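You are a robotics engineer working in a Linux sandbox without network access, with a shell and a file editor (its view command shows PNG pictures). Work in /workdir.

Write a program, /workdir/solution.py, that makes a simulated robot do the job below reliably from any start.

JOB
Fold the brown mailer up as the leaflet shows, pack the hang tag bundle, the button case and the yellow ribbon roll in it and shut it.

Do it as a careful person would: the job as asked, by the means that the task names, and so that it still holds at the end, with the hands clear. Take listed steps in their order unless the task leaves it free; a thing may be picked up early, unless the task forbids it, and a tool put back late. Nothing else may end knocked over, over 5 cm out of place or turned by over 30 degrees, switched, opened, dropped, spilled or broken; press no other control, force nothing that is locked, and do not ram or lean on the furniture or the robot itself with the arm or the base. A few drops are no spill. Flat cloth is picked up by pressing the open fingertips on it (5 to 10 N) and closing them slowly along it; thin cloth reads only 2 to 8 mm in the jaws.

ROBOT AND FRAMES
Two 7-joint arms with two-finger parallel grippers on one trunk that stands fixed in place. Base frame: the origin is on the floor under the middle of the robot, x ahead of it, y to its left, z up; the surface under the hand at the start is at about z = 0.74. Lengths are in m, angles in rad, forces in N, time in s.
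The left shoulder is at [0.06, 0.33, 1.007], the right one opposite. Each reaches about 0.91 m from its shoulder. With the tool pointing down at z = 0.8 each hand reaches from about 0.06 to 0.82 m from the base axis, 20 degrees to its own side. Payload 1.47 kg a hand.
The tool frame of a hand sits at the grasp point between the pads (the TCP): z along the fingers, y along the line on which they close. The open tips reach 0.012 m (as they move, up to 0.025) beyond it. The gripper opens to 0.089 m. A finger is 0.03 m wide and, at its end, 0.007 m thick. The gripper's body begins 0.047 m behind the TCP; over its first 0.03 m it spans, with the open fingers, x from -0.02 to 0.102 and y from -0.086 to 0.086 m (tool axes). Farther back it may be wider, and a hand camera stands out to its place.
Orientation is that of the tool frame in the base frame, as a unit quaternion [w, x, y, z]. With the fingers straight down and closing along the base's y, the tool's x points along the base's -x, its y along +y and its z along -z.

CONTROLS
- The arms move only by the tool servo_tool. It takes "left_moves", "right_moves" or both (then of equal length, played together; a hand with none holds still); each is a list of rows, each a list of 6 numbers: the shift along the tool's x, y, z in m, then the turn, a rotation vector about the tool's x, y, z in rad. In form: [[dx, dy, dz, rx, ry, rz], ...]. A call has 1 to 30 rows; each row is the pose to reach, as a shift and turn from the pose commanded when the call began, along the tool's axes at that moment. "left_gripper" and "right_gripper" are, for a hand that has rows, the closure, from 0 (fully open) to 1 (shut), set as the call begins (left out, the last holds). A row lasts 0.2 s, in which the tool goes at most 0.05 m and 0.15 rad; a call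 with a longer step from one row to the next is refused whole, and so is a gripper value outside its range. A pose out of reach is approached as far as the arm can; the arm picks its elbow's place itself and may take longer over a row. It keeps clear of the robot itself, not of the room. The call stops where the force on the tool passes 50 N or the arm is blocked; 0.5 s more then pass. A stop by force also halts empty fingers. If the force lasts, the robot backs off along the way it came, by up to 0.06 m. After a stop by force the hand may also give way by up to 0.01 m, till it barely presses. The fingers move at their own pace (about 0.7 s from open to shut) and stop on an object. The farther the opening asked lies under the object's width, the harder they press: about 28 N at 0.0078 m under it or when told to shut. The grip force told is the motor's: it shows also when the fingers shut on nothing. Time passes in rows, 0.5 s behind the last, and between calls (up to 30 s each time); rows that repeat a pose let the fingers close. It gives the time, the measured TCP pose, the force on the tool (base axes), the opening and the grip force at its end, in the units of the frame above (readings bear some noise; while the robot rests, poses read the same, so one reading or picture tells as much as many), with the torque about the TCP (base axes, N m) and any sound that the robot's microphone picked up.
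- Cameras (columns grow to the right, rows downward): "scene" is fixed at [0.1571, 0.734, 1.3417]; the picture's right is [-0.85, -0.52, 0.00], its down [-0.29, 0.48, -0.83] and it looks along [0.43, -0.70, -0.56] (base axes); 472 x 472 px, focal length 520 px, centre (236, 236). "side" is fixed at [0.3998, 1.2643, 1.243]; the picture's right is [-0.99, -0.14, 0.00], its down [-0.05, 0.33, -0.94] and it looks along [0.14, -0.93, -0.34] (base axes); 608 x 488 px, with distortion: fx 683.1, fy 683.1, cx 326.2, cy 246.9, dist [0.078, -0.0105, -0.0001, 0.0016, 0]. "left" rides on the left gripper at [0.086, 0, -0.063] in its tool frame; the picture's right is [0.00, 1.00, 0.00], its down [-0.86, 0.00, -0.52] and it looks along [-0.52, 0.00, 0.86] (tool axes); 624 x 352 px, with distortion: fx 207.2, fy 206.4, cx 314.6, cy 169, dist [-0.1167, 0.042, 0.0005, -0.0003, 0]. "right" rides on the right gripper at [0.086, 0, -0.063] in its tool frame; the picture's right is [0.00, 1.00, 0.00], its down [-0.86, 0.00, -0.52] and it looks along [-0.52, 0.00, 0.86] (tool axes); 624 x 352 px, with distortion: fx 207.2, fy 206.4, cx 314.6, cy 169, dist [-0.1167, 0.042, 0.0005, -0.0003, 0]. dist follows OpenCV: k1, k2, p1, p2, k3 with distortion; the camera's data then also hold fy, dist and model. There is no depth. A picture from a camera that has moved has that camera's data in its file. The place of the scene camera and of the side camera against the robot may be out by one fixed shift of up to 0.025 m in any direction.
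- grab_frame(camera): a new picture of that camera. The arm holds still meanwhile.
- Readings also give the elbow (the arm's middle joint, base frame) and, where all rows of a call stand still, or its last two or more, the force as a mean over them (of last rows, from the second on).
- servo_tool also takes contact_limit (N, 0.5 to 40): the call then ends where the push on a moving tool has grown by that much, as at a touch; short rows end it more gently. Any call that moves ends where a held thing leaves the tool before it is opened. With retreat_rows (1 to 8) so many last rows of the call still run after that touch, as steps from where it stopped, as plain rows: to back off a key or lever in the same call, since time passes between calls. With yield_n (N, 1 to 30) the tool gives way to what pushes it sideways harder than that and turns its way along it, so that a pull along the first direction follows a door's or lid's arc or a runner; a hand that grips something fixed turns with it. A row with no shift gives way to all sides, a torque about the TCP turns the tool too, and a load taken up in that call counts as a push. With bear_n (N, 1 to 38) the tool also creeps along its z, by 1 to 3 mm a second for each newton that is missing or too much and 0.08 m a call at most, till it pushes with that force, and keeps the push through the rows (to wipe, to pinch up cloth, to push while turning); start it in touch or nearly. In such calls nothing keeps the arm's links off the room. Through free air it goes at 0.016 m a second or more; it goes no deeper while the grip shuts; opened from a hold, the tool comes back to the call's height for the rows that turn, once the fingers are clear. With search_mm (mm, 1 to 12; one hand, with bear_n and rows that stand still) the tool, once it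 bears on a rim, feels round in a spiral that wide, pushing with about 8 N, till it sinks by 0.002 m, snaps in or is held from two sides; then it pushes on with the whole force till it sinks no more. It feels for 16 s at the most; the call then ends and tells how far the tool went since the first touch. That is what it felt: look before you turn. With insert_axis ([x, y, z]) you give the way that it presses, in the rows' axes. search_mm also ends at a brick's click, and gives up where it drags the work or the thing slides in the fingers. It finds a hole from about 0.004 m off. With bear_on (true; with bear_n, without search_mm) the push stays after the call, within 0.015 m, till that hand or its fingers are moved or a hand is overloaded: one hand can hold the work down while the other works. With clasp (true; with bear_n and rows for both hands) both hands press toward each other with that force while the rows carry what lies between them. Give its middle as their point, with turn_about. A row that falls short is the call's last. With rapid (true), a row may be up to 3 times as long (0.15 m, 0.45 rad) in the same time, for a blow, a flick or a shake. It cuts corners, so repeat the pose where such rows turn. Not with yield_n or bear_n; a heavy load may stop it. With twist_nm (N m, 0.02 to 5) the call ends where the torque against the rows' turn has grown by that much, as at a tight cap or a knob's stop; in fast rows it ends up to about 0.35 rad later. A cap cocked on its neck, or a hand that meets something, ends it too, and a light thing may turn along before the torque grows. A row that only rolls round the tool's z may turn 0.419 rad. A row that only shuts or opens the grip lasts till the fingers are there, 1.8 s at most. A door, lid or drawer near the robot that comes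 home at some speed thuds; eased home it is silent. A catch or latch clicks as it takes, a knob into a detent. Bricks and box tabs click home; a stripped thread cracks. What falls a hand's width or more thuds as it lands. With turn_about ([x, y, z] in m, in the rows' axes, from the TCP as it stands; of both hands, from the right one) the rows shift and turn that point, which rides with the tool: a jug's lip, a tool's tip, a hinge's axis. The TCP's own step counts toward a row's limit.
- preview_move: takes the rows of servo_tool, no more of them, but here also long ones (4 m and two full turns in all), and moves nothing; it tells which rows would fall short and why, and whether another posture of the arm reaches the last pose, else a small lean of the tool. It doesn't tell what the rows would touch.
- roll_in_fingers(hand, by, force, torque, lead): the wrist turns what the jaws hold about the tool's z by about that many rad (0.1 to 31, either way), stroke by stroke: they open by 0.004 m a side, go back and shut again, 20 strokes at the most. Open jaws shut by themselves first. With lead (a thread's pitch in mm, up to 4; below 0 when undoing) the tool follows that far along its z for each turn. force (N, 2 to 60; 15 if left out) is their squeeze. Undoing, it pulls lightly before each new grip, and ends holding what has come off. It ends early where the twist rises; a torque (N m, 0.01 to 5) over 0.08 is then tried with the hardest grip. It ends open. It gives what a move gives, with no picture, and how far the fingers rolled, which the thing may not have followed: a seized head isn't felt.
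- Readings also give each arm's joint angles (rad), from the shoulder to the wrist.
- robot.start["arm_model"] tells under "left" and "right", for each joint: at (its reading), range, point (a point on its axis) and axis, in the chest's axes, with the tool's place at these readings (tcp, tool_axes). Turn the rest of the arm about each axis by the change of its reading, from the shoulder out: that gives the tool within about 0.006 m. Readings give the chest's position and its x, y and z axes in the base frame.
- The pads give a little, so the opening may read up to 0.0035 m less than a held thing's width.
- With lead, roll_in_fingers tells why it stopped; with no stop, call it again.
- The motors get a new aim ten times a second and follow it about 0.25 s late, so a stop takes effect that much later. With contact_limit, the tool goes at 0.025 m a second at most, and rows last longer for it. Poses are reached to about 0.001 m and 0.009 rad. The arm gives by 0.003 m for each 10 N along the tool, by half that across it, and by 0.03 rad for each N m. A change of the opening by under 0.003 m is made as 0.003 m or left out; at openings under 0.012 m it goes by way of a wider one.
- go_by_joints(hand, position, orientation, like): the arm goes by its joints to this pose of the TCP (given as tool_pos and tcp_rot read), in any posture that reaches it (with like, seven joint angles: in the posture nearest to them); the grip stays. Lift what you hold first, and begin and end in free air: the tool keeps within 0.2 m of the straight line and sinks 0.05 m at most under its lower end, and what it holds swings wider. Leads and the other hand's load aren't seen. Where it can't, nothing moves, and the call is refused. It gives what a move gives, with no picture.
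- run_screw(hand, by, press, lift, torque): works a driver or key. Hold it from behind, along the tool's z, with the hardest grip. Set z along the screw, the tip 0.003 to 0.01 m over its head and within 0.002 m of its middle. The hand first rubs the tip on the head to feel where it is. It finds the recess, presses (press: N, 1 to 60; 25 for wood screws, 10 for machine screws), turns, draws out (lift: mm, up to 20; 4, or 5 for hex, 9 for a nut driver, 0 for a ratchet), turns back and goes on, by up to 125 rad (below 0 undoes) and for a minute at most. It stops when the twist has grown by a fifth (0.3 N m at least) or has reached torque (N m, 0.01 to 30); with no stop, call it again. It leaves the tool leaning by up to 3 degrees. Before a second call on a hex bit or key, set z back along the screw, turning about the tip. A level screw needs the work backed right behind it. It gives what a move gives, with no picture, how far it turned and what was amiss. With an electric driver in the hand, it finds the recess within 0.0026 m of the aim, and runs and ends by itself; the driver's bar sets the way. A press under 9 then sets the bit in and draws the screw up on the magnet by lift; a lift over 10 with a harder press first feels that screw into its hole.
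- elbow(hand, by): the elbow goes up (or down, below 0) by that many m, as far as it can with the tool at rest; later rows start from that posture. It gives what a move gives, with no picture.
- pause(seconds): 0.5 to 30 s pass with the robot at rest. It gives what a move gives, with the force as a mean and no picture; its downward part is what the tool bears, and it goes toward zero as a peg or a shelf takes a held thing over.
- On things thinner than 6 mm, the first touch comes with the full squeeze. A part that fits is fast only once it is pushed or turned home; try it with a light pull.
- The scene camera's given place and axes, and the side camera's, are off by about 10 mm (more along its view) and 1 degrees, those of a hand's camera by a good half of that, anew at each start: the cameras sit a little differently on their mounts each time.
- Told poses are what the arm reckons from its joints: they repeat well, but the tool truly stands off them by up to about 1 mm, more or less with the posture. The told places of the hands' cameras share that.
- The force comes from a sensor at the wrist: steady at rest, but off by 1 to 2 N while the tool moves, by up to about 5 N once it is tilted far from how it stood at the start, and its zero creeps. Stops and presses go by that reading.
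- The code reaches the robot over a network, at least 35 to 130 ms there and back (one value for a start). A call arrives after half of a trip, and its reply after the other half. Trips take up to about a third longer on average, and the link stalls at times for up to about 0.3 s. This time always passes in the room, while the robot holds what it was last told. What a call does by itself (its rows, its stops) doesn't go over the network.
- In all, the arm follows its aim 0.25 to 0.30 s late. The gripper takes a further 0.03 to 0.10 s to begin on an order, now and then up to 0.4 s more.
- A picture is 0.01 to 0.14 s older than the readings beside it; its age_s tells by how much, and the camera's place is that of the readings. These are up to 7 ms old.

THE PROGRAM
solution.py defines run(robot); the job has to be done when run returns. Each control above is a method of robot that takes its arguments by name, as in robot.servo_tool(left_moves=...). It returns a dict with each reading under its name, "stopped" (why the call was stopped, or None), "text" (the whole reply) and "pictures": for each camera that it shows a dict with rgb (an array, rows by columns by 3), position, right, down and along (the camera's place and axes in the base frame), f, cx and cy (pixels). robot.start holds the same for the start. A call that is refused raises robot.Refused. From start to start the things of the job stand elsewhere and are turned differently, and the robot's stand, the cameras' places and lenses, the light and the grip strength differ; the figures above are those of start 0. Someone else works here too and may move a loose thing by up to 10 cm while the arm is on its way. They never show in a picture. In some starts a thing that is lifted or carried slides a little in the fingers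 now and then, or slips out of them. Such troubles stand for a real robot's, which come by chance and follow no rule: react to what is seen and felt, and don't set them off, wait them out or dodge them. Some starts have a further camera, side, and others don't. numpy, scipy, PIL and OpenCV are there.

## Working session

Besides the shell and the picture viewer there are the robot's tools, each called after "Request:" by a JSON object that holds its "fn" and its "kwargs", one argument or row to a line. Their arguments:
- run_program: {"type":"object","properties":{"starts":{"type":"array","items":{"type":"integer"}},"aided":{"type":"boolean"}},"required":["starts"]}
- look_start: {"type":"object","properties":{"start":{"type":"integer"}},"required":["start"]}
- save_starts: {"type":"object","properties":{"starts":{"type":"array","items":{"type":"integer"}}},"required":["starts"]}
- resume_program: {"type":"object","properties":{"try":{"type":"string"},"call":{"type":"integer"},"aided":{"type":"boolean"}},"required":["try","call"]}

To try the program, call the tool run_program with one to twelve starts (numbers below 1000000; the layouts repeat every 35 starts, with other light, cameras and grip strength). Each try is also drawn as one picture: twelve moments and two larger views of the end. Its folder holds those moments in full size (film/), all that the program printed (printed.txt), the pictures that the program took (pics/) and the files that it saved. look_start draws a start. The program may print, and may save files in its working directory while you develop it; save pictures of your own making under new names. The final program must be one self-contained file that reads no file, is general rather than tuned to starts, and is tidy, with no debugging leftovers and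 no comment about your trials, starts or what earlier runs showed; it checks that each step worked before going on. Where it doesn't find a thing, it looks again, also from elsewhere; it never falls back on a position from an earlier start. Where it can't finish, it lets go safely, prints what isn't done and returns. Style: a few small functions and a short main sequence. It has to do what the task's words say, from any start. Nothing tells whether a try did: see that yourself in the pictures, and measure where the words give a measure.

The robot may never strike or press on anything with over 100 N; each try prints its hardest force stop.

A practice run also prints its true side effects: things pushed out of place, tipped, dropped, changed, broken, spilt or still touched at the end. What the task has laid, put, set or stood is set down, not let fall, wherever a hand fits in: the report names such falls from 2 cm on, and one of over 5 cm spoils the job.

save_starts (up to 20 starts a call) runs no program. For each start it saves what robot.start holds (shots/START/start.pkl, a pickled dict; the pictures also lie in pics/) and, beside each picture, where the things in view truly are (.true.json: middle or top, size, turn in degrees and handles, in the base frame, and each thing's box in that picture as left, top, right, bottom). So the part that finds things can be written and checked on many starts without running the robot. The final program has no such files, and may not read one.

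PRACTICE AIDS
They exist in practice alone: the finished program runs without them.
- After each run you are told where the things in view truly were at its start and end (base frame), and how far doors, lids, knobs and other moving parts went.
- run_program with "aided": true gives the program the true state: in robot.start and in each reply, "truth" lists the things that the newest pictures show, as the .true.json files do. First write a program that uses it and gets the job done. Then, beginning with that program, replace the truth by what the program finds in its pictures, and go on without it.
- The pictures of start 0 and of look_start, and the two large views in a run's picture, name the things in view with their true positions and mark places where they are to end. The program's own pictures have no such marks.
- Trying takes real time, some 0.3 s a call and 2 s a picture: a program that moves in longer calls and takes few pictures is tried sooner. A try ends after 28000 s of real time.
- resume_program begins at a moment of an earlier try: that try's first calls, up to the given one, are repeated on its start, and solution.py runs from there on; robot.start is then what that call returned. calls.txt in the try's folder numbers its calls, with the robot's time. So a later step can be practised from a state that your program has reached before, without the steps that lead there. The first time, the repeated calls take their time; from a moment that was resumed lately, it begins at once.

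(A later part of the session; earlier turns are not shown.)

Request:
{"fn": "run_program", "kwargs": {
  "starts": [24,30,9,17,1,23,32,33],
  "aided": true
}}

```text
start 24: the program ran to its end; ended at 308 s after 143 calls; force stops 1, the hardest at 50 N; side effects: none; picture: runs/054_start24/film.png
truly, at the start (base frame, m): brown mailer middle [0.471, 0.033, 0.741], turned -63.0 degrees; hang tag bundle middle [0.392, -0.304, 0.748], turned 55.0 degrees; brown mailer inside top [0.474, 0.035, 0.743], turned -63.0 degrees; button case middle [0.433, 0.349, 0.748], turned -38.0 degrees; yellow ribbon roll middle [0.621, -0.221, 0.748], turned 151.0 degrees; brown mailer left back ear middle [0.498, 0.177, 0.741], turned to 0.0 degrees (shut 90.0, open 0.0); brown mailer left lid wing middle [0.584, 0.208, 0.741], turned to 0.0 degrees (shut 90.0, open 0.0); brown mailer left wall top middle [0.399, 0.176, 0.741], turned to 0.0 degrees (shut 90.0, open 0.0); brown mailer left outer wall middle [0.414, 0.144, 0.741], turned to -0.0 degrees (shut 90.0, open 0.0); brown mailer left inner wall middle [0.383, 0.206, 0.741], turned to 0.0 degrees (shut 90.0, open 0.0); brown mailer back wall middle [0.552, 0.074, 0.741], turned to -0.0 degrees (shut 90.0, open 0.0); brown mailer lid middle [0.631, 0.114, 0.741], turned to -0.0 degrees (shut 90.0, open 0.0); brown mailer right front ear middle [0.444, -0.111, 0.741], turned to -0.0 degrees (shut 90.0, open 0.0); brown mailer left front ear middle [0.339, 0.096, 0.741], turned to -0.0 degrees (shut 90.0, open 0.0); brown mailer right inner wall middle [0.558, -0.14, 0.741], turned to 0.0 degrees (shut 90.0, open 0.0); brown mailer right wall top middle [0.543, -0.11, 0.741], turned to 0.0 degrees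 (shut 90.0, open 0.0)
truly, at the end (base frame, m): brown mailer middle [0.399, 0.055, 0.741], turned -71.0 degrees; hang tag bundle middle [0.508, -0.384, 0.748], turned 55.0 degrees; brown mailer inside top [0.403, 0.056, 0.743], turned -71.0 degrees; button case middle [0.502, 0.441, 0.748], turned -38.0 degrees; yellow ribbon roll middle [0.374, -0.39, 0.748], turned 151.0 degrees; brown mailer left lid wing middle [0.512, 0.204, 0.816], turned to 0.6 degrees (shut 90.0, open 0.0); brown mailer tuck flap middle [0.609, 0.126, 0.868], turned to 1.3 degrees (shut 90.0, open 0.0); brown mailer lid middle [0.545, 0.104, 0.815], turned to -0.4 degrees (shut 90.0, open 0.0); brown mailer right lid wing middle [0.58, 0.005, 0.816], turned to 0.0 degrees (shut 90.0, open 0.0); brown mailer right front ear middle [0.363, -0.08, 0.765], turned to 0.0 degrees (shut 90.0, open 0.0); brown mailer left back ear middle [0.44, 0.192, 0.76], turned to 0.3 degrees (shut 90.0, open 0.0); brown mailer right back ear middle [0.515, -0.028, 0.76], turned to 0.1 degrees (shut 90.0, open 0.0); brown mailer right outer wall middle [0.44, -0.063, 0.742], turned to 0.0 degrees (shut 90.0, open 0.0); brown mailer right wall top middle [0.451, -0.096, 0.742], turned to 0.0 degrees (shut 90.0, open 0.0); brown mailer right inner wall middle [0.462, -0.129, 0.742], turned to -0.0 degrees (shut 90.0, open 0.0); brown mailer front wall middle [0.325, 0.03, 0.766], turned to 51.5 degrees (shut 90.0, open 0.0)
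truly, parts that move: brown mailer left back ear turns from 90 (shut) to 0 (open) degrees: 0 at the start, 0 to 0.4 on the way, 0.3 at the end; brown mailer left lid wing turns from 90 (shut) to 0 (open) degrees: 0 at the start, 0 to 0.6 on the way, 0.6 at the end; brown mailer left wall top turns from 90 (shut) to 0 (open) degrees: 0 at the start, 0 to 0.1 on the way, 0.1 at the end; brown mailer left outer wall turns from 90 (shut) to 0 (open) degrees: -0 at the start, -0.1 to 0.1 on the way, 0 at the end; brown mailer left inner wall turns from 90 (shut) to 0 (open) degrees: 0 at the start, 0 to 0 on the way, -0 at the end; brown mailer back wall turns from 90 (shut) to 0 (open) degrees: -0 at the start, -0.7 to 89.4 on the way, 38.1 at the end; brown mailer lid turns from 90 (shut) to 0 (open) degrees: -0 at the start, -0.4 to 11.3 on the way, -0.4 at the end; brown mailer right front ear turns from 90 (shut) to 0 (open) degrees: -0 at the start, -0 to -0 on the way, 0 at the end
  survey (470,33,297) err[-1.1  0.3]0.2 
  edge 264.5038108617856 [  2.3  -1.8 -10.7   0.3   0.6  -0.1] [ 4.3  2.4  9.9 -0.7  0.  -0.8] but[428.8 345.6]141 han[ 389.  -307.1]54 yel[ 619.3 -217.2]180
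  look (470,33,297) o0.98 err[-1.3  0.2]0.2 
  look (336,49,294) o0.98 err[-0.6 -0. ]0.4 
  look (341,49,294) o0.98 err[-1.4  0.2]0.1 F50/52
  look (337,40,290) o0.98 err[-1.1 -0.5]-0.1 B42/42
  #116 TROUBLE a move was cut short: stopped in row 4 (right hand): the force on the tool passed its limit at 50 N (the readings are from after the stop); the commanded pose is now the measured one
  look (348,42,289) o0.98 err[-1.  -0.5]0.0 
  look (398,55,289) o0.98 err[-0.8  0.3]-0.1 
  #141 TROUBLE not folded far enough: front wall
Gave up: not folded far enough: front wall. Not done: stand the front wall up; stand the back wall up; fold the right ears in; fold the left ears in; roll the right wall in; bend the lid back; roll the left wall in; pack the things; fold the tuck flap; fold the wings in; shut the lid.

start 30: the program ran to its end; ended at 960 s after 442 calls; force stops 0; side effects: none; picture: runs/054_start30/film.png
truly, at the start (base frame, m): brown mailer middle [0.563, -0.113, 0.741], turned -69.0 degrees; hang tag bundle middle [0.45, -0.359, 0.748], turned -114.0 degrees; brown mailer inside top [0.567, -0.111, 0.743], turned -69.0 degrees; button case middle [0.568, 0.331, 0.748], turned -13.0 degrees; yellow ribbon roll middle [0.595, -0.448, 0.748], turned 97.0 degrees; brown mailer right front ear middle [0.52, -0.253, 0.741], turned to -0.0 degrees (shut 90.0, open 0.0); brown mailer right inner wall middle [0.631, -0.294, 0.741], turned to 0.0 degrees (shut 90.0, open 0.0); brown mailer right wall top middle [0.619, -0.262, 0.741], turned to 0.0 degrees (shut 90.0, open 0.0); brown mailer left inner wall middle [0.495, 0.069, 0.741], turned to 0.0 degrees (shut 90.0, open 0.0); brown mailer right outer wall middle [0.607, -0.23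, 0.741], turned to -0.0 degrees (shut 90.0, open 0.0); brown mailer left front ear middle [0.439, -0.035, 0.741], turned to -0.0 degrees (shut 90.0, open 0.0); brown mailer left wall top middle [0.507, 0.037, 0.741], turned to 0.0 degrees (shut 90.0, open 0.0); brown mailer front wall middle [0.478, -0.145, 0.741], turned to 0.0 degrees (shut 90.0, open 0.0); brown mailer left outer wall middle [0.519, 0.004, 0.741], turned to -0.0 degrees (shut 90.0, open 0.0); brown mailer left back ear middle [0.605, 0.027, 0.741], turned to 0.0 degrees (shut 90.0, open 0.0); brown mailer right back ear middle [0.687, -0.19, 0.741], turned to 0.0 degrees (shut 90.0, open 0.0)
truly, at the end (base frame, m): brown mailer middle [0.518, -0.048, 0.741], turned -130.0 degrees; hang tag bundle middle [0.519, -0.044, 0.767], turned -40.0 degrees; brown mailer inside top [0.521, -0.05, 0.743], turned -130.0 degrees; button case middle [0.519, -0.045, 0.751], turned 140.0 degrees; yellow ribbon roll middle [0.518, -0.043, 0.784], turned 139.0 degrees; brown mailer tuck flap middle [0.531, -0.058, 0.931], turned to 53.3 degrees (shut 90.0, open 0.0); brown mailer right lid wing middle [0.482, -0.144, 0.859], turned to 48.1 degrees (shut 90.0, open 0.0); brown mailer lid middle [0.557, -0.08, 0.861], turned to 9.4 degrees (shut 90.0, open 0.0); brown mailer left lid wing middle [0.604, 0.006, 0.859], turned to 52.9 degrees (shut 90.0, open 0.0); brown mailer right wall top middle [0.461, -0.117, 0.805], turned to 84.7 degrees (shut 90.0, open 0.0); brown mailer left wall top middle [0.576, 0.022, 0.805], turned to 87.9 degrees (shut 90.0, open 0.0); brown mailer right back ear middle [0.486, -0.138, 0.772], turned to 89.5 degrees (shut 90.0, open 0.0); brown mailer left front ear middle [0.551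, 0.043, 0.772], turned to 89.5 degrees (shut 90.0, open 0.0); brown mailer right inner wall middle [0.463, -0.114, 0.774], turned to 94.6 degrees (shut 90.0, open 0.0); brown mailer right outer wall middle [0.459, -0.12, 0.773], turned to 89.6 degrees (shut 90.0, open 0.0); brown mailer left inner wall middle [0.573, 0.019, 0.774], turned to 91.5 degrees (shut 90.0, open 0.0)
truly, parts that move: brown mailer right front ear turns from 90 (shut) to 0 (open) degrees: -0 at the start, -6.3 to 149 on the way, 89.5 at the end; brown mailer right inner wall turns from 90 (shut) to 0 (open) degrees: 0 at the start, 0 to 110.5 on the way, 94.6 at the end; brown mailer right wall top turns from 90 (shut) to 0 (open) degrees: 0 at the start, -0.5 to 93.5 on the way, 84.7 at the end; brown mailer left inner wall turns from 90 (shut) to 0 (open) degrees: 0 at the start, 0 to 102.2 on the way, 91.5 at the end; brown mailer right outer wall turns from 90 (shut) to 0 (open) degrees: -0 at the start, -0 to 90.4 on the way, 89.6 at the end; brown mailer left front ear turns from 90 (shut) to 0 (open) degrees: -0 at the start, -6.3 to 142.4 on the way, 89.5 at the end; brown mailer left wall top turns from 90 (shut) to 0 (open) degrees: 0 at the start, -0.4 to 99.3 on the way, 87.9 at the end; brown mailer front wall turns from 90 (shut) to 0 (open) degrees: 0 at the start, 0 to 137.9 on the way, 89.9 at the end
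  survey (563,-111,291) err[0.2 2.4]0.1 
  edge 364.21577033586635 [-1.4  6.8 -9.2 -0.3  0.  -0. ] [-0.3 -4.7  4.1  0.   0.7 -0.1] but[561.2 331.7]167 han[ 450.9 -352. ]66 yel[ 589.  -441.5]156
  look (563,-111,291) o0.98 err[0.3 2.3]0.1 
  look (436,50,296) o0.98 err[-0.2  2.5]0.1 
  look (442,52,295) o0.98 err[0.  1.8]0.1 F47/49
  look (442,46,291) o0.99 err[-0.1  1.8]0.3 F37/38
  look (444,46,291) o0.98 err[0.2 2.1]0.3 F80/81
  look (444,45,291) o0.95 err[0.3 1.4]0.1 lid9/9 B80/80
  look (491,25,-90) o0.96 err[-0.   2.4]-0.0 
  look (495,26,-89) o0.97 err[-0.4  1.7]-0.2 eRF88/88 eRB91/88
  look (497,26,-90) o0.95 err[0.5 1.5]0.0 eLB90/86 eLF86/84
  look (501,28,-89) o0.95 err[-0.2  1.4]-0.1 Rt90/85 Ro90/90 Ri90/94 eLB90/85
  look (501,28,-89) o0.96 err[-0.5  1.3]-0.2 lid-0/-2 Rt90/85 Ri90/94 eLB90/85
  look (501,28,-89) o0.95 err[0.2 0.6]0.1 Rt90/85 Lt90/88 Ri90/94 Lo91/90 Li90/91
  #294 TROUBLE the button case is not in the fingers
  look (501,28,-89) o0.95 err[-0.   0.8]0.0 Rt90/85 Ri90/94
  look (501,28,-89) o0.94 err[0.1 1.8]0.0 Rt90/85 Ri90/94
  look (501,28,-89) o0.84 err[0.3 0.5]0.0 Rt90/85 Ri90/94
  look (501,28,-89) o0.90 err[0.2 0.7]0.1 Rt90/85 Ri90/94
  look (501,28,-89) o0.90 err[0.1 0.7]0.1 Rt90/85 Ri90/94
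  look (502,28,-89) o0.90 err[-0.2  0.7]-0.2 tuck63/67 lid4/1 Rt90/85 Ri90/94
  #410 TROUBLE a move was cut short: stopped in row 7 (left hand): the arm was blocked (arm near the other arm); the commanded pose is now the measured one
  look (478,27,-90) o0.86 err[-0.6  0.9]0.1 wR55/38 wL62/39 lid0/-2 Rt90/85 Ri90/94
  #429 TROUBLE a move was cut short: out of reach
  #432 TROUBLE a move was cut short: out of reach
  look (519,-46,-129) o0.92 err[0.7 1.7]0.6 wR46/48 lid8/9 Rt90/85 wL85/53 Ri90/95
Gave up: a move was cut short: out of reach. Not done: fold the wings in; shut the lid.

start 9: the program ran to its end; ended at 846 s after 372 calls; force stops 0; side effects: none; picture: runs/054_start9/film.png
truly, at the start (base frame, m): brown mailer middle [0.616, 0.011, 0.741], turned 58.0 degrees; hang tag bundle middle [0.725, -0.167, 0.748], turned 32.0 degrees; brown mailer inside top [0.613, 0.013, 0.743], turned 58.0 degrees; button case middle [0.68, 0.364, 0.748], turned -70.0 degrees; yellow ribbon roll middle [0.631, -0.266, 0.748], turned 176.0 degrees; brown mailer tuck flap middle [0.391, 0.15, 0.741], turned to -0.0 degrees (shut 90.0, open 0.0); brown mailer lid middle [0.463, 0.105, 0.741], turned to -0.0 degrees (shut 90.0, open 0.0); brown mailer right lid wing middle [0.518, 0.195, 0.741], turned to 0.0 degrees (shut 90.0, open 0.0); brown mailer back wall middle [0.539, 0.059, 0.741], turned to -0.0 degrees (shut 90.0, open 0.0); brown mailer left lid wing middle [0.408, 0.016, 0.741], turned to 0.0 degrees (shut 90.0, open 0.0); brown mailer left inner wall middle [0.514, -0.154, 0.741], turned to 0.0 degrees (shut 90.0, open 0.0); brown mailer left wall top middle [0.532, -0.125, 0.741], turned to 0.0 degrees (shut 90.0, open 0.0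); brown mailer right back ear middle [0.601, 0.157, 0.741], turned to 0.0 degrees (shut 90.0, open 0.0); brown mailer left back ear middle [0.479, -0.041, 0.741], turned to 0.0 degrees (shut 90.0, open 0.0); brown mailer left outer wall middle [0.551, -0.095, 0.741], turned to -0.0 degrees (shut 90.0, open 0.0); brown mailer left front ear middle [0.631, -0.135, 0.741], turned to -0.0 degrees (shut 90.0, open 0.0)
truly, at the end (base frame, m): brown mailer middle [0.497, 0.026, 0.741], turned -90.0 degrees; hang tag bundle middle [0.49, 0.028, 0.767], turned -180.0 degrees; brown mailer inside top [0.501, 0.026, 0.743], turned -90.0 degrees; button case middle [0.502, 0.027, 0.751], turned -180.0 degrees; yellow ribbon roll middle [0.504, -0.39, 0.748], turned 175.0 degrees; brown mailer tuck flap middle [0.561, 0.027, 0.947], turned to 0.7 degrees (shut 90.0, open 0.0); brown mailer right lid wing middle [0.559, -0.079, 0.863], turned to -0.0 degrees (shut 90.0, open 0.0); brown mailer left lid wing middle [0.558, 0.132, 0.863], turned to -0.2 degrees (shut 90.0, open 0.0); brown mailer lid middle [0.558, 0.027, 0.862], turned to -1.2 degrees (shut 90.0, open 0.0); brown mailer right wall top middle [0.498, -0.064, 0.805], turned to 87.4 degrees (shut 90.0, open 0.0); brown mailer left wall top middle [0.496, 0.116, 0.805], turned to 83.8 degrees (shut 90.0, open 0.0); brown mailer right outer wall middle [0.498, -0.067, 0.773], turned to 89.6 degrees (shut 90.0, open 0.0); brown mailer right inner wall middle [0.497, -0.06, 0.774], turned to 91.9 degrees (shut 90.0, open 0.0); brown mailer left outer wall middle [0.496, 0.12, 0.773], turned to 89.6 degrees (shut 90.0, open 0.0); brown mailer left inner wall middle [0.496, 0.113, 0.774], turned to 95.5 degrees (shut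 90.0, open 0.0); brown mailer right front ear middle [0.465, -0.064, 0.772], turned to 89.5 degrees (shut 90.0, open 0.0)
truly, parts that move: brown mailer tuck flap turns from 90 (shut) to 0 (open) degrees: -0 at the start, -0 to 2 on the way, 0.7 at the end; brown mailer lid turns from 90 (shut) to 0 (open) degrees: -0 at the start, -13.3 to 21 on the way, -1.2 at the end; brown mailer right lid wing turns from 90 (shut) to 0 (open) degrees: 0 at the start, 0 to 0 on the way, -0 at the end; brown mailer back wall turns from 90 (shut) to 0 (open) degrees: -0 at the start, -0.6 to 91.7 on the way, 89.3 at the end; brown mailer left lid wing turns from 90 (shut) to 0 (open) degrees: 0 at the start, -0.3 to 0 on the way, -0.2 at the end; brown mailer left inner wall turns from 90 (shut) to 0 (open) degrees: 0 at the start, 0 to 109.8 on the way, 95.5 at the end; brown mailer left wall top turns from 90 (shut) to 0 (open) degrees: 0 at the start, -0.4 to 99.3 on the way, 83.8 at the end; brown mailer right back ear turns from 90 (shut) to 0 (open) degrees: 0 at the start, -3.4 to 146.3 on the way, 89.5 at the end
  survey (615,12,58) err[-1.   0.5]-0.1 
  edge 364.7143694613905 [ 0.1 -4.7 -0.2  0.   0.5  0.3] [ 2.5  7.  10.9  0.4 -0.2 -0.6] but[673.9 361. ]108 han[ 720.9 -168.9]31 yel[ 628. -266.]180
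  look (615,12,58) o0.98 err[-1.3  0.5]-0.0 
  look (486,-28,-15) o0.98 err[0.  1.1]0.3 
  look (435,49,-66) o0.98 err[-0.5  0.8]-0.0 
  look (439,49,-66) o0.98 err[-0.6  0.3]-0.1 F45/49
  look (442,45,-71) o0.98 err[-1.   0.8]-0.1 
  look (445,45,-71) o0.98 err[-0.5  0.5]0.2 F80/81
  look (445,44,-71) o0.83 err[-1.1 -0.1]-0.5 lid11/9 B79/80
  look (489,25,-90) o0.91 err[-1.1  0.3]-0.2 
  look (494,26,-89) o0.96 err[-1.   0.8]-0.2 eRF91/90 eRB90/86
  look (497,26,-90) o0.95 err[-0.9  0.9]-0.3 eLB92/86 eRB90/86 eLF87/87
  look (499,27,-89) o0.91 err[-1.4 -0.1]-0.3 Rt94/88 Ro92/90 Ri93/92 eLB92/85
  look (497,27,-90) o0.88 err[-1.3  0.1]-0.6 lid1/-2 Rt94/88 eLB91/85
  look (496,27,-90) o0.83 err[-1.   0.5]-0.4 Rt94/87 Lt90/84 Lo87/90 Li90/96
  look (496,27,-90) o0.83 err[-1.3  0.6]-0.5 Rt94/87 Lt90/84 Li90/96
  #359 TROUBLE the mailer does not look as it should
  LOOK FAILED the mailer does not look as it should
  look (496,27,-90) err[-1.3  0.6]-0.5 Rt94/87 Lt90/84 Li90/96
  #370 TROUBLE the mailer does not look as it should
  LOOK FAILED the mailer does not look as it should
  look (496,27,-90) err[-1.3  0.6]-0.5 Rt94/87 Lt90/84 Li90/96
Gave up: the mailer does not look as it should. Not done: pack the things; fold the tuck flap; fold the wings in; shut the lid.

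start 17: the program ran to its end; ended at 927 s after 415 calls; force stops 0; side effects: none; picture: runs/054_start17/film.png
truly, at the start (base frame, m): brown mailer middle [0.447, 0.245, 0.741], turned -128.0 degrees; hang tag bundle middle [0.425, -0.044, 0.748], turned -29.0 degrees; brown mailer inside top [0.451, 0.242, 0.743], turned -128.0 degrees; button case middle [0.562, 0.52, 0.748], turned 62.0 degrees; yellow ribbon roll middle [0.433, -0.17, 0.748], turned -86.0 degrees; brown mailer left front ear middle [0.448, 0.391, 0.741], turned to -0.0 degrees (shut 90.0, open 0.0); brown mailer left wall top middle [0.545, 0.372, 0.741], turned to 0.0 degrees (shut 90.0, open 0.0); brown mailer left inner wall middle [0.566, 0.399, 0.741], turned to 0.0 degrees (shut 90.0, open 0.0); brown mailer left outer wall middle [0.524, 0.344, 0.741], turned to -0.0 degrees (shut 90.0, open 0.0); brown mailer right lid wing middle [0.526, 0.052, 0.741], turned to 0.0 degrees (shut 90.0, open 0.0); brown mailer right back ear middle [0.447, 0.098, 0.741], turned to 0.0 degrees (shut 90.0, open 0.0); brown mailer front wall middle [0.376, 0.3, 0.741], turned to 0.0 degrees (shut 90.0, open 0.0); brown mailer right inner wall middle [0.329, 0.091, 0.741], turned to 0.0 degrees (shut 90.0, open 0.0); brown mailer right wall top middle [0.35, 0.118, 0.741], turned to 0.0 degrees (shut 90.0, open 0.0); brown mailer right outer wall middle [0.371, 0.146, 0.741], turned to -0.0 degrees (shut 90.0, open 0.0); brown mailer lid middle [0.59, 0.135, 0.741], turned to -0.0 degrees (shut 90.0, open 0.0)
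truly, at the end (base frame, m): brown mailer middle [0.51, 0.046, 0.741], turned -88.0 degrees; hang tag bundle middle [0.496, 0.042, 0.767], turned 2.0 degrees; brown mailer inside top [0.514, 0.046, 0.743], turned -88.0 degrees; button case middle [0.495, 0.041, 0.751], turned 1.0 degrees; yellow ribbon roll middle [0.486, 0.039, 0.784], turned -4.0 degrees; brown mailer tuck flap middle [0.551, 0.048, 0.936], turned to 53.2 degrees (shut 90.0, open 0.0); brown mailer left lid wing middle [0.551, 0.146, 0.863], turned to 44.3 degrees (shut 90.0, open 0.0); brown mailer right lid wing middle [0.559, -0.05, 0.863], turned to 46.3 degrees (shut 90.0, open 0.0); brown mailer lid middle [0.572, 0.048, 0.862], turned to -0.7 degrees (shut 90.0, open 0.0); brown mailer right wall top middle [0.514, -0.044, 0.805], turned to 84.7 degrees (shut 90.0, open 0.0); brown mailer left wall top middle [0.507, 0.136, 0.805], turned to 88.2 degrees (shut 90.0, open 0.0); brown mailer right outer wall middle [0.514, -0.048, 0.773], turned to 89.6 degrees (shut 90.0, open 0.0); brown mailer right inner wall middle [0.514, -0.041, 0.774], turned to 94.6 degrees (shut 90.0, open 0.0); brown mailer left outer wall middle [0.506, 0.139, 0.773], turned to 89.6 degrees (shut 90.0, open 0.0); brown mailer left inner wall middle [0.507, 0.132, 0.774], turned to 91.2 degrees (shut 90.0, open 0.0); brown mailer right front ear middle [0.481, -0.046, 0.772], turned to 89.5 degrees (shut 90.0, open 0.0)
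truly, parts that move: brown mailer left front ear turns from 90 (shut) to 0 (open) degrees: -0 at the start, -0.1 to 147.3 on the way, 89.5 at the end; brown mailer left wall top turns from 90 (shut) to 0 (open) degrees: 0 at the start, -0.4 to 99.5 on the way, 88.2 at the end; brown mailer left inner wall turns from 90 (shut) to 0 (open) degrees: 0 at the start, 0 to 107.7 on the way, 91.2 at the end; brown mailer left outer wall turns from 90 (shut) to 0 (open) degrees: -0 at the start, -0.2 to 90.4 on the way, 89.6 at the end; brown mailer right lid wing turns from 90 (shut) to 0 (open) degrees: 0 at the start, -0.6 to 88.8 on the way, 46.3 at the end; brown mailer right back ear turns from 90 (shut) to 0 (open) degrees: 0 at the start, -3.9 to 147.7 on the way, 89.5 at the end; brown mailer front wall turns from 90 (shut) to 0 (open) degrees: 0 at the start, 0 to 134.1 on the way, 89.5 at the end; brown mailer right inner wall turns from 90 (shut) to 0 (open) degrees: 0 at the start, 0 to 109.6 on the way, 94.6 at the end
  survey (448,244,233) err[ 0.7 -0.6]0.0 
  edge 266.1793924326637 [ 3.6 -0.3  4.8  0.1  0.4  0.2] [-3.6 -2.3  1.4  0.1 -0.4  0.4] but[557.6 514.7]61 han[420.8 -41.3]150 yel[ 434.5 -159.9]178
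  look (448,244,233) o0.98 err[ 0.6 -0.8]-0.0 
  look (340,48,294) o0.98 err[ 0.1 -0. ]-0.2 
  look (345,49,294) o0.98 err[ 0.3 -0.5]0.2 F49/50
  look (347,43,289) o0.98 err[ 0.1 -0.8]0.3 B43/43
  look (355,44,287) o0.98 err[ 0.8 -0.6]0.5 
  look (355,44,287) o0.94 err[ 1.2 -1.1]0.4 lid10/9 B80/80
  look (491,26,-90) o0.97 err[ 0.3 -0.3]-0.1 
  look (494,26,-89) o0.97 err[0.3 0.1]-0.0 eRF90/85 eRB90/86
  look (498,26,-90) o0.96 err[ 1.  -0.1]-0.0 eRF90/85 eLF87/86 eLB90/88
  look (501,27,-89) o0.93 err[ 0.8 -0.2]0.5 Rt90/85 Ro90/90 Ri90/94
  look (501,26,-89) o0.95 err[ 0.4 -0.6]0.3 lid1/-2 Rt90/85 Ri90/94
  look (503,26,-89) o0.94 err[ 0.7 -0.3]0.1 Rt90/85 Lt91/88 Ri90/94 Lo91/90 Li90/91
  look (502,25,-89) o0.92 err[ 0.5 -0.6]-0.0 Rt90/85 Ri90/94
  look (503,25,-89) o0.82 err[ 0.5 -0.6]-0.0 Rt90/85 Ri90/94
  look (503,25,-89) o0.88 err[ 0.6 -0.6]-0.1 Rt90/85 Ri90/94
  look (503,25,-89) o0.88 err[ 0.7 -0.5]-0.1 Rt90/85 Ri90/94
  look (504,25,-89) o0.89 err[ 0.6 -1. ]0.3 tuck63/67 lid3/1 Rt90/85 Ri90/94
  #376 TROUBLE a move was cut short: out of reach
  #379 TROUBLE a move was cut short: out of reach
  look (517,-60,-91) o0.88 err[ 1.1 -1.6]-0.1 wR46/44 lid-1/-1 wL24/40 Rt91/85 Ri90/94 Ro94/90
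  look (498,24,-91) o0.89 err[ 0.  -0.7]0.3 wL25/40 Rt91/85 Ri90/94
  #404 TROUBLE a move was cut short: stopped in row 2 (left hand): the arm was blocked (arm near the other arm); the commanded pose is now the measured one
  look (511,45,-88) o0.90 err[ 1.2 -0.6]-0.0 wL40/44 wR44/46 lid-1/-1 Rt91/85
Gave up: a move was cut short: stopped in row 2 (left hand): the arm was blocked (arm near the other arm); the commanded pose is now the measured one. Not done: fold the wings in; shut the lid.

start 1: the program ran to its end; ended at 948 s after 411 calls; force stops 0; side effects: none; picture: runs/054_start1/film.png
truly, at the start (base frame, m): brown mailer middle [0.49, 0.096, 0.741], turned -88.0 degrees; hang tag bundle middle [0.676, -0.1, 0.748], turned -88.0 degrees; brown mailer inside top [0.494, 0.096, 0.743], turned -88.0 degrees; button case middle [0.618, 0.485, 0.748], turned 126.0 degrees; yellow ribbon roll middle [0.568, -0.155, 0.748], turned 45.0 degrees; brown mailer right inner wall middle [0.496, -0.098, 0.741], turned to 0.0 degrees (shut 90.0, open 0.0); brown mailer right wall top middle [0.495, -0.064, 0.741], turned to 0.0 degrees (shut 90.0, open 0.0); brown mailer left front ear middle [0.397, 0.209, 0.741], turned to -0.0 degrees (shut 90.0, open 0.0); brown mailer right outer wall middle [0.494, -0.029, 0.741], turned to -0.0 degrees (shut 90.0, open 0.0); brown mailer right front ear middle [0.404, -0.023, 0.741], turned to -0.0 degrees (shut 90.0, open 0.0); brown mailer left outer wall middle [0.486, 0.221, 0.741], turned to -0.0 degrees (shut 90.0, open 0.0); brown mailer left wall top middle [0.485, 0.255, 0.741], turned to 0.0 degrees (shut 90.0, open 0.0); brown mailer left inner wall middle [0.484, 0.29, 0.741], turned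 to 0.0 degrees (shut 90.0, open 0.0); brown mailer front wall middle [0.4, 0.093, 0.741], turned to 0.0 degrees (shut 90.0, open 0.0); brown mailer right back ear middle [0.582, -0.018, 0.741], turned to 0.0 degrees (shut 90.0, open 0.0); brown mailer left back ear middle [0.576, 0.214, 0.741], turned to 0.0 degrees (shut 90.0, open 0.0)
truly, at the end (base frame, m): brown mailer middle [0.574, -0.119, 0.741], turned -61.0 degrees; hang tag bundle middle [0.57, -0.13, 0.767], turned 29.0 degrees; brown mailer inside top [0.577, -0.117, 0.743], turned -61.0 degrees; button case middle [0.573, -0.129, 0.751], turned 29.0 degrees; yellow ribbon roll middle [0.569, -0.13, 0.784], turned 164.0 degrees; brown mailer tuck flap middle [0.58, -0.115, 0.927], turned to 54.1 degrees (shut 90.0, open 0.0); brown mailer right lid wing middle [0.643, -0.189, 0.857], turned to 56.7 degrees (shut 90.0, open 0.0); brown mailer left lid wing middle [0.552, -0.019, 0.857], turned to 47.4 degrees (shut 90.0, open 0.0); brown mailer lid middle [0.614, -0.097, 0.861], turned to 11.8 degrees (shut 90.0, open 0.0); brown mailer right wall top middle [0.617, -0.198, 0.804], turned to 93.8 degrees (shut 90.0, open 0.0); brown mailer left wall top middle [0.53, -0.04, 0.804], turned to 93.8 degrees (shut 90.0, open 0.0); brown mailer right front ear middle [0.589, -0.214, 0.772], turned to 89.5 degrees (shut 90.0, open 0.0); brown mailer right inner wall middle [0.616, -0.195, 0.773], turned to 85.5 degrees (shut 90.0, open 0.0); brown mailer right outer wall middle [0.619, -0.201, 0.773], turned to 89.6 degrees (shut 90.0, open 0.0); brown mailer front wall middle [0.522, -0.147, 0.773], turned to 90.1 degrees (shut 90.0, open 0.0); brown mailer right back ear middle [0.646, -0.182, 0.771],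 turned to 89.5 degrees (shut 90.0, open 0.0)
truly, parts that move: brown mailer right inner wall turns from 90 (shut) to 0 (open) degrees: 0 at the start, 0 to 107.3 on the way, 85.5 at the end; brown mailer right wall top turns from 90 (shut) to 0 (open) degrees: 0 at the start, -0.5 to 93.8 on the way, 93.8 at the end; brown mailer left front ear turns from 90 (shut) to 0 (open) degrees: -0 at the start, -4.2 to 146.6 on the way, 89.5 at the end; brown mailer right outer wall turns from 90 (shut) to 0 (open) degrees: -0 at the start, -0 to 90.4 on the way, 89.6 at the end; brown mailer right front ear turns from 90 (shut) to 0 (open) degrees: -0 at the start, -4.2 to 147.6 on the way, 89.5 at the end; brown mailer left outer wall turns from 90 (shut) to 0 (open) degrees: -0 at the start, -0 to 90.4 on the way, 89.6 at the end; brown mailer left wall top turns from 90 (shut) to 0 (open) degrees: 0 at the start, -0.5 to 99.6 on the way, 93.8 at the end; brown mailer left inner wall turns from 90 (shut) to 0 (open) degrees: 0 at the start, 0 to 110.2 on the way, 85.6 at the end
  survey (489,94,272) err[-0.8 -1.7]0.1 
  edge 364.0560211775578 [-8.  -0.2 -8.7 -0.5  0.3 -0.3] [ 1.4  0.5  2.7 -1.   0.5 -0.6] but[611.2 479.9]125 han[674.6 -93.5]90 yel[ 568.1 -155. ]90
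  look (489,95,272) o0.94 err[-1.2 -1.4]0.1 
  look (434,49,296) o0.94 err[-1.  -1.5]0.3 
  look (438,49,296) o0.96 err[-1.4 -0.8]0.2 F46/49
  look (440,44,291) o0.98 err[-1.3 -0.9]0.3 
  look (441,44,291) o0.98 err[-0.7 -0.7]0.1 F80/81
  look (442,43,291) o0.95 err[-0.7 -1.9]0.6 lid10/9 B80/80
  look (488,26,-90) o0.93 err[-0.8 -2. ]0.2 
  look (490,26,-89) o0.96 err[-0.8 -1.8]0.1 eRB90/85 eRF91/86
  look (491,26,-89) o0.94 err[-0.7 -1.5]0.2 eLB85/87 eRB90/85 eRF91/86 eLF83/86
  look (493,26,-89) o0.89 err[-0.7 -2.6]0.3 lid5/9 Rt88/86 Ro92/90 Ri90/93
  look (492,27,-88) o0.95 err[-0.7 -1.9]0.6 lid0/-2
  look (491,26,-88) o0.94 err[-0.6 -1.6]0.4 Lt91/93 Lo88/90 Li90/87
  look (491,27,-88) o0.91 err[-0.7 -1.4]0.4 
  look (491,26,-88) o0.82 err[-0.6 -1.7]0.4 eLB85/90
  look (491,27,-88) o0.89 err[-0.6 -1.3]0.4 
  look (491,26,-88) o0.89 err[-0.7 -1.5]0.4 
  look (491,26,-88) o0.90 err[-0.2 -1.5]0.1 tuck64/67 lid3/1 eLB85/90
  #369 TROUBLE a move was cut short: stopped in row 7 (left hand): the arm was blocked (arm near the other arm); the commanded pose is now the measured one
  look (443,25,-89) o0.89 err[-0.5 -1.6]0.3 wL61/39 wR68/40 lid-2/-1
  look (488,24,-90) o0.88 err[-0.8 -1.7]0.2 wL60/39 wR67/40
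  #400 TROUBLE a move was cut short: out of reach
  #403 TROUBLE a move was cut short: out of reach
  look (574,-120,-61) o0.88 err[ 0.2 -0.8]0.3 wL46/47 lid15/12 wR58/57 Rt88/94 Li90/86
Gave up: a move was cut short: out of reach. Not done: fold the wings in; shut the lid.

start 23: the program ran to its end; ended at 316 s after 144 calls; force stops 1, the hardest at 50 N; side effects: none; picture: runs/054_start23/film.png
truly, at the start (base frame, m): brown mailer middle [0.467, 0.153, 0.741], turned -98.0 degrees; hang tag bundle middle [0.425, -0.155, 0.748], turned -25.0 degrees; brown mailer inside top [0.471, 0.153, 0.743], turned -98.0 degrees; button case middle [0.329, 0.41, 0.748], turned -50.0 degrees; yellow ribbon roll middle [0.585, -0.076, 0.748], turned -62.0 degrees; brown mailer left front ear middle [0.396, 0.281, 0.741], turned to -0.0 degrees (shut 90.0, open 0.0); brown mailer left outer wall middle [0.486, 0.277, 0.741], turned to -0.0 degrees (shut 90.0, open 0.0); brown mailer left wall top middle [0.491, 0.312, 0.741], turned to 0.0 degrees (shut 90.0, open 0.0); brown mailer left inner wall middle [0.496, 0.346, 0.741], turned to 0.0 degrees (shut 90.0, open 0.0); brown mailer front wall middle [0.378, 0.167, 0.741], turned to 0.0 degrees (shut 90.0, open 0.0); brown mailer left back ear middle [0.573, 0.255, 0.741], turned to 0.0 degrees (shut 90.0, open 0.0); brown mailer back wall middle [0.557, 0.14, 0.741], turned to -0.0 degrees (shut 90.0, open 0.0); brown mailer right inner wall middle [0.439, -0.039, 0.741], turned to 0.0 degrees (shut 90.0, open 0.0); brown mailer right wall top middle [0.444, -0.005, 0.741], turned to 0.0 degrees (shut 90.0, open 0.0); brown mailer right outer wall middle [0.449, 0.03, 0.741], turned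 to -0.0 degrees (shut 90.0, open 0.0); brown mailer right back ear middle [0.539, 0.026, 0.741], turned to 0.0 degrees (shut 90.0, open 0.0)
truly, at the end (base frame, m): brown mailer middle [0.406, 0.063, 0.741], turned -71.0 degrees; hang tag bundle middle [0.497, -0.391, 0.748], turned -55.0 degrees; brown mailer inside top [0.41, 0.064, 0.743], turned -71.0 degrees; button case middle [0.493, 0.469, 0.748], turned -50.0 degrees; yellow ribbon roll middle [0.365, -0.386, 0.748], turned -63.0 degrees; brown mailer left lid wing middle [0.519, 0.214, 0.814], turned to 0.5 degrees (shut 90.0, open 0.0); brown mailer tuck flap middle [0.618, 0.137, 0.864], turned to 1.3 degrees (shut 90.0, open 0.0); brown mailer lid middle [0.553, 0.114, 0.813], turned to -0.6 degrees (shut 90.0, open 0.0); brown mailer right front ear middle [0.371, -0.073, 0.765], turned to 0.1 degrees (shut 90.0, open 0.0); brown mailer right lid wing middle [0.589, 0.015, 0.814], turned to 0.1 degrees (shut 90.0, open 0.0); brown mailer left back ear middle [0.446, 0.2, 0.76], turned to 0.1 degrees (shut 90.0, open 0.0); brown mailer right outer wall middle [0.448, -0.055, 0.742], turned to 0.0 degrees (shut 90.0, open 0.0); brown mailer right back ear middle [0.523, -0.019, 0.76], turned to 0.1 degrees (shut 90.0, open 0.0); brown mailer right wall top middle [0.459, -0.088, 0.742], turned to -0.0 degrees (shut 90.0, open 0.0); brown mailer front wall middle [0.332, 0.037, 0.766], turned to 51.0 degrees (shut 90.0, open 0.0); brown mailer right inner wall middle [0.471, -0.12, 0.742], turned to 0.0 degrees (shut 90.0, open 0.0)
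truly, parts that move: brown mailer left front ear turns from 90 (shut) to 0 (open) degrees: -0 at the start, -0 to -0 on the way, 0 at the end; brown mailer left outer wall turns from 90 (shut) to 0 (open) degrees: -0 at the start, -0.2 to 0.1 on the way, 0 at the end; brown mailer left wall top turns from 90 (shut) to 0 (open) degrees: 0 at the start, 0 to 0 on the way, 0 at the end; brown mailer left inner wall turns from 90 (shut) to 0 (open) degrees: 0 at the start, 0 to 0 on the way, 0 at the end; brown mailer front wall turns from 90 (shut) to 0 (open) degrees: 0 at the start, 0 to 94.6 on the way, 51 at the end; brown mailer left back ear turns from 90 (shut) to 0 (open) degrees: 0 at the start, 0 to 0.1 on the way, 0.1 at the end; brown mailer back wall turns from 90 (shut) to 0 (open) degrees: -0 at the start, -0.5 to 88.2 on the way, 36.9 at the end; brown mailer right inner wall turns from 90 (shut) to 0 (open) degrees: 0 at the start, 0 to 0 on the way, 0 at the end
  survey (468,153,262) err[ 1.3 -0.4]-0.1 
  edge 266.0605920023073 [ 0.3  1.4 -4.6 -0.8  0.5  0.5] [-4.6  1.1 -1.  -0.9 -0.3 -0.3] but[332.4 400.5]129 han[ 421.5 -151.7]153 yel[587.1 -76.2]180
  look (468,152,262) o0.98 err[ 1.5 -0.5]-0.1 
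  look (340,47,294) o0.98 err[ 1.1 -0.6]0.3 
  look (344,48,294) o0.98 err[ 0.4 -1.2]-0.1 F49/51
  look (340,41,291) o0.98 err[ 0.4 -1.6]-0.2 B42/41
  #117 TROUBLE a move was cut short: stopped in row 3 (right hand): the force on the tool passed its limit at 50 N (the readings are from after the stop); the commanded pose is now the measured one
  look (347,43,290) o0.98 err[ 1.  -1.2]0.2 
  look (407,62,289) o0.95 err[ 1.2 -0.9]0.4 
  #142 TROUBLE not folded far enough: front wall
Gave up: not folded far enough: front wall. Not done: stand the front wall up; stand the back wall up; fold the right ears in; fold the left ears in; roll the right wall in; bend the lid back; roll the left wall in; pack the things; fold the tuck flap; fold the wings in; shut the lid.

start 32: the program ran to its end; ended at 908 s after 400 calls; force stops 0; side effects: none; picture: runs/054_start32/film.png
truly, at the start (base frame, m): brown mailer middle [0.578, -0.109, 0.741], turned -106.0 degrees; hang tag bundle middle [0.726, -0.414, 0.748], turned -76.0 degrees; brown mailer inside top [0.582, -0.111, 0.743], turned -106.0 degrees; button case middle [0.648, 0.261, 0.748], turned 130.0 degrees; yellow ribbon roll middle [0.83, -0.356, 0.748], turned 139.0 degrees; brown mailer right inner wall middle [0.523, -0.296, 0.741], turned to 0.0 degrees (shut 90.0, open 0.0); brown mailer left front ear middle [0.526, 0.027, 0.741], turned to -0.0 degrees (shut 90.0, open 0.0); brown mailer right wall top middle [0.533, -0.263, 0.741], turned to 0.0 degrees (shut 90.0, open 0.0); brown mailer right outer wall middle [0.543, -0.229, 0.741], turned to -0.0 degrees (shut 90.0, open 0.0); brown mailer right front ear middle [0.46, -0.196, 0.741], turned to -0.0 degrees (shut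 90.0, open 0.0); brown mailer front wall middle [0.492, -0.084, 0.741], turned to 0.0 degrees (shut 90.0, open 0.0); brown mailer left outer wall middle [0.614, 0.01, 0.741], turned to -0.0 degrees (shut 90.0, open 0.0); brown mailer left wall top middle [0.624, 0.044, 0.741], turned to 0.0 degrees (shut 90.0, open 0.0); brown mailer right back ear middle [0.631, -0.246, 0.741], turned to 0.0 degrees (shut 90.0, open 0.0); brown mailer left inner wall middle [0.633, 0.077, 0.741], turned to 0.0 degrees (shut 90.0, open 0.0); brown mailer right lid wing middle [0.721, -0.262, 0.741], turned to 0.0 degrees (shut 90.0, open 0.0)
truly, at the end (base frame, m): brown mailer middle [0.585, 0.108, 0.741], turned -69.0 degrees; hang tag bundle middle [0.594, 0.073, 0.767], turned 18.0 degrees; brown mailer inside top [0.588, 0.11, 0.743], turned -69.0 degrees; button case middle [0.584, 0.075, 0.751], turned 21.0 degrees; yellow ribbon roll middle [0.586, 0.059, 0.784], turned -171.0 degrees; brown mailer tuck flap middle [0.624, 0.123, 0.937], turned to 53.2 degrees (shut 90.0, open 0.0); brown mailer left lid wing middle [0.593, 0.217, 0.863], turned to 42.3 degrees (shut 90.0, open 0.0); brown mailer right lid wing middle [0.662, 0.032, 0.863], turned to 44.1 degrees (shut 90.0, open 0.0); brown mailer lid middle [0.642, 0.13, 0.862], turned to -1.6 degrees (shut 90.0, open 0.0); brown mailer left wall top middle [0.553, 0.193, 0.805], turned to 90.0 degrees (shut 90.0, open 0.0); brown mailer right wall top middle [0.616, 0.024, 0.805], turned to 80.1 degrees (shut 90.0, open 0.0); brown mailer left outer wall middle [0.552, 0.196, 0.773], turned to 89.6 degrees (shut 90.0, open 0.0); brown mailer left inner wall middle [0.554, 0.189, 0.774], turned to 89.3 degrees (shut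 90.0, open 0.0); brown mailer left back ear middle [0.584, 0.204, 0.772], turned to 89.5 degrees (shut 90.0, open 0.0); brown mailer right front ear middle [0.586, 0.012, 0.772], turned to 89.5 degrees (shut 90.0, open 0.0); brown mailer right inner wall middle [0.615, 0.027, 0.775], turned to 99.2 degrees (shut 90.0, open 0.0)
truly, parts that move: brown mailer right inner wall turns from 90 (shut) to 0 (open) degrees: 0 at the start, 0 to 109.6 on the way, 99.2 at the end; brown mailer left front ear turns from 90 (shut) to 0 (open) degrees: -0 at the start, -5 to 161.8 on the way, 89.5 at the end; brown mailer right wall top turns from 90 (shut) to 0 (open) degrees: 0 at the start, -0.5 to 92.9 on the way, 80.1 at the end; brown mailer right outer wall turns from 90 (shut) to 0 (open) degrees: -0 at the start, -0.1 to 90.4 on the way, 89.6 at the end; brown mailer right front ear turns from 90 (shut) to 0 (open) degrees: -0 at the start, -3.6 to 152.3 on the way, 89.5 at the end; brown mailer front wall turns from 90 (shut) to 0 (open) degrees: 0 at the start, -0.5 to 136.4 on the way, 89.9 at the end; brown mailer left outer wall turns from 90 (shut) to 0 (open) degrees: -0 at the start, -0 to 90.4 on the way, 89.6 at the end; brown mailer left wall top turns from 90 (shut) to 0 (open) degrees: 0 at the start, -0.4 to 99.4 on the way, 90 at the end
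  survey (578,-109,253) err[-0.4 -0.4]-0.2 
  edge 464.2318042472767 [ 3.  -0.2 -5.5 -0.4 -0.2 -0.1] [ 5.6  2.  10.2 -0.1 -0.4  0.5] but[643.3 260.9]129 han[ 723.3 -415.2]103 -
  #43 TROUBLE the button case is not where it was
  look (577,-109,253) o0.98 err[-0.5 -0.4]-0.2 
  look (528,49,293) o0.99 err[-0.2 -0.2]-0.4 
  look (531,50,292) o0.98 err[-0.6 -0.4]-0.2 F47/49
  look (529,42,288) o0.98 err[-1.  -0.3]-0.3 
  look (531,42,288) o0.98 err[-0.7  0.2]-0.4 F79/80
  look (532,42,288) o0.92 err[-1.  -0.2]-0.2 lid10/10 B80/80
  look (549,25,-90) o0.96 err[-1.1  0.4]-0.2 
  look (553,25,-89) o0.97 err[-1.5 -0.6]-0.3 eRF86/89 eRB87/85
  look (563,25,-91) o0.96 err[-0.5 -0.4]-0.3 eLF95/95 eLB89/87
  look (566,24,-91) o0.92 err[-1.  -1.2]-0.8 Rt91/80 Ri90/99 Ro90/90
  look (565,24,-91) o0.94 err[-1.2  0. ]-0.1 lid0/-2 Rt91/80 Ri90/99 eRF85/90
  look (564,24,-91) o0.94 err[-0.6 -1. ]-0.1 Lt91/90 Rt91/80 Lo90/90 Ri90/99 Li90/89 eLF95/90
  look (564,24,-91) o0.92 err[-0.8 -1.1]-0.1 Rt91/80 Ri90/99 eLF95/90
  look (565,24,-91) o0.83 err[-0.5 -1.2]-0.1 Rt91/80 Ri90/99 eLF95/90
  look (564,24,-91) o0.89 err[-0.5 -1.4]-0.1 Rt91/80 Ri90/99 eLF95/90
  look (564,24,-91) o0.89 err[-0.7 -1.5]-0.1 Rt91/80 Ri90/99 eLF95/90
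  look (563,24,-91) o0.91 err[-1.2 -1.4]-0.3 tuck62/67 lid5/1 Rt91/80 Ri90/99 eLF95/90
  #382 TROUBLE a move was cut short: stopped in row 9 (left hand): the arm was blocked (arm near the other arm); the commanded pose is now the measured one
  look (585,107,-70) o0.91 err[-0.3 -1.1]-0.6 tuck61/53 wL43/42 lid-1/-2 wR85/44 Rt91/80 eLF94/90
  #392 TROUBLE a move was cut short: out of reach
  look (583,107,-69) o0.87 err[-1.5 -1.1]-0.4 wL84/42 wR79/44 lid6/-2 Rt91/80 Ri90/99
Gave up: a move was cut short: out of reach. Not done: fold the wings in; shut the lid.

start 33: the program ran to its end; ended at 1061 s after 473 calls; force stops 0; side effects: none; picture: runs/054_start33/film.png
truly, at the start (base frame, m): brown mailer middle [0.428, -0.004, 0.741], turned -92.0 degrees; hang tag bundle middle [0.49, -0.325, 0.748], turned -37.0 degrees; brown mailer inside top [0.432, -0.005, 0.743], turned -92.0 degrees; button case middle [0.498, 0.416, 0.748], turned 152.0 degrees; yellow ribbon roll middle [0.59, -0.217, 0.748], turned -40.0 degrees; brown mailer left wall top middle [0.434, 0.155, 0.741], turned to 0.0 degrees (shut 90.0, open 0.0); brown mailer left outer wall middle [0.433, 0.12, 0.741], turned to -0.0 degrees (shut 90.0, open 0.0); brown mailer left inner wall middle [0.435, 0.19, 0.741], turned to 0.0 degrees (shut 90.0, open 0.0); brown mailer left back ear middle [0.521, 0.108, 0.741], turned to 0.0 degrees (shut 90.0, open 0.0); brown mailer left front ear middle [0.343, 0.115, 0.741], turned to -0.0 degrees (shut 90.0, open 0.0); brown mailer right inner wall middle [0.42, -0.198, 0.741], turned to 0.0 degrees (shut 90.0, open 0.0); brown mailer right wall top middle [0.421, -0.164, 0.741], turned to 0.0 degrees (shut 90.0, open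 0.0); brown mailer back wall middle [0.518, -0.008, 0.741], turned to -0.0 degrees (shut 90.0, open 0.0); brown mailer right outer wall middle [0.423, -0.129, 0.741], turned to -0.0 degrees (shut 90.0, open 0.0); brown mailer front wall middle [0.337, -0.001, 0.741], turned to 0.0 degrees (shut 90.0, open 0.0); brown mailer left lid wing middle [0.612, 0.094, 0.741], turned to 0.0 degrees (shut 90.0, open 0.0)
truly, at the end (base frame, m): brown mailer middle [0.489, 0.023, 0.741], turned -89.0 degrees; hang tag bundle middle [0.489, 0.028, 0.767], turned -177.0 degrees; brown mailer inside top [0.493, 0.023, 0.743], turned -89.0 degrees; button case middle [0.499, 0.027, 0.751], turned 4.0 degrees; yellow ribbon roll middle [0.48, 0.012, 0.784], turned 52.0 degrees; brown mailer right wall top middle [0.491, -0.067, 0.805], turned to 80.7 degrees (shut 90.0, open 0.0); brown mailer left wall top middle [0.487, 0.114, 0.804], turned to 90.9 degrees (shut 90.0, open 0.0); brown mailer left lid wing middle [0.487, 0.106, 0.78], turned to 89.0 degrees (shut 90.0, open 0.0); brown mailer right lid wing middle [0.491, -0.059, 0.78], turned to 89.0 degrees (shut 90.0, open 0.0); brown mailer lid middle [0.489, 0.023, 0.803], turned to 90.3 degrees (shut 90.0, open 0.0); brown mailer right inner wall middle [0.491, -0.063, 0.775], turned to 98.6 degrees (shut 90.0, open 0.0); brown mailer right outer wall middle [0.491, -0.07, 0.773], turned to 89.6 degrees (shut 90.0, open 0.0); brown mailer left outer wall middle [0.487, 0.117, 0.773], turned to 89.6 degrees (shut 90.0, open 0.0); brown mailer left inner wall middle [0.487, 0.11, 0.773], turned to 88.4 degrees (shut 90.0, open 0.0); brown mailer right front ear middle [0.457, -0.067, 0.772], turned to 89.5 degrees (shut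 90.0, open 0.0); brown mailer left front ear middle [0.454, 0.113, 0.772], turned to 89.5 degrees (shut 90.0, open 0.0)
truly, parts that move: brown mailer left wall top turns from 90 (shut) to 0 (open) degrees: 0 at the start, -0.4 to 99.5 on the way, 90.9 at the end; brown mailer left outer wall turns from 90 (shut) to 0 (open) degrees: -0 at the start, -0.1 to 90.4 on the way, 89.6 at the end; brown mailer left inner wall turns from 90 (shut) to 0 (open) degrees: 0 at the start, 0 to 108.8 on the way, 88.4 at the end; brown mailer left back ear turns from 90 (shut) to 0 (open) degrees: 0 at the start, -1.2 to 148.6 on the way, 89.5 at the end; brown mailer left front ear turns from 90 (shut) to 0 (open) degrees: -0 at the start, -4.6 to 147.6 on the way, 89.5 at the end; brown mailer right inner wall turns from 90 (shut) to 0 (open) degrees: 0 at the start, 0 to 110.3 on the way, 98.6 at the end; brown mailer right wall top turns from 90 (shut) to 0 (open) degrees: 0 at the start, -0.6 to 94.5 on the way, 80.7 at the end; brown mailer back wall turns from 90 (shut) to 0 (open) degrees: -0 at the start, -0.7 to 91.8 on the way, 91.2 at the end
  survey (427,-5,268) err[-1.4 -1.3]-0.1 
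  edge 314.5146071121075 [ -6.2  -4.  -12.1   0.1   0.6  -0.1] [ 4.7  1.5 -5.2  0.   0.  -0. ] but[492.7 411.4]153 han[ 487.6 -323. ]143 yel[ 588.3 -216.5]180
  look (426,-5,268) o0.98 err[-1.6 -1.3]-0.1 
  look (391,51,294) o0.98 err[-0.7 -0.8]-0.0 
  look (396,52,294) o0.98 err[-0.6 -1.3]0.1 F49/50
  look (398,46,289) o0.99 err[-1.2 -0.8]0.2 B43/43
  look (400,46,289) o0.98 err[-1.5 -0.7]0.2 F81/81
  look (400,46,289) o0.96 err[-1.1 -0.8]0.2 lid10/9 B80/80
  look (489,24,-90) o0.96 err[-1.1 -0.5]-0.1 
  look (491,24,-89) o0.97 err[-1.  -1.6]0.0 eRF87/86 eRB89/86
  look (493,24,-90) o0.96 err[-0.8 -1.5]0.2 eLB91/87 eLF88/87
  look (493,24,-89) o0.93 err[-1.6 -1.3]-0.2 Rt90/81 Ri90/99 Ro91/90 eLB91/87
  look (492,23,-89) o0.95 err[-2.  -1.7]-0.3 lid1/-2 Rt90/81 Ri90/99 eLB91/87
  look (490,23,-89) o0.94 err[-1.6 -1. ]0.2 Rt90/81 Lt90/92 Ri90/99 Lo90/90 Li90/88
  look (491,23,-89) o0.93 err[-0.9 -0.9]0.1 Rt90/81 Ri90/99
  #319 TROUBLE the hang tag bundle is not where it was
  look (491,23,-89) o0.93 err[-0.7 -0.8]0.2 Rt90/81 Ri90/99
  look (491,23,-89) o0.82 err[-0.6 -1. ]0.2 Rt90/81 Ri90/99
  look (492,23,-89) o0.89 err[-0.4 -0.9]0.2 Rt90/81 Ri90/99
  look (492,23,-89) o0.89 err[-0.5 -0.9]0.2 Rt90/81 Ri90/99
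  look (489,23,-89) o0.89 err[-0.9 -1.7]0.1 tuck63/67 lid3/0 Rt90/81 Ri90/99
  #399 TROUBLE a move was cut short: stopped in row 7 (left hand): the arm was blocked (arm near the other arm); the commanded pose is now the measured one
  look (568,2,-147) o0.91 err[-0.8 -1.6]0.3 tuck64/54 wR39/40 lid-3/0 Rt90/81 wL40/39 Ri90/99 eRF85/90
  look (491,24,-90) o0.86 err[-0.3 -1.8]-0.1 Rt90/81 Ri90/99
  look (488,22,-89) o0.94 err[-1.6 -1.5]-0.0 wR80/87 wL86/87 lid37/38 Rt90/81 Ri90/99 eRF85/90
  look (487,22,-89) o0.91 err[-1.9 -1.1]-0.1 Rt90/81 wR80/89 lid88/90 Ri90/99
The mailer is folded, packed and shut.

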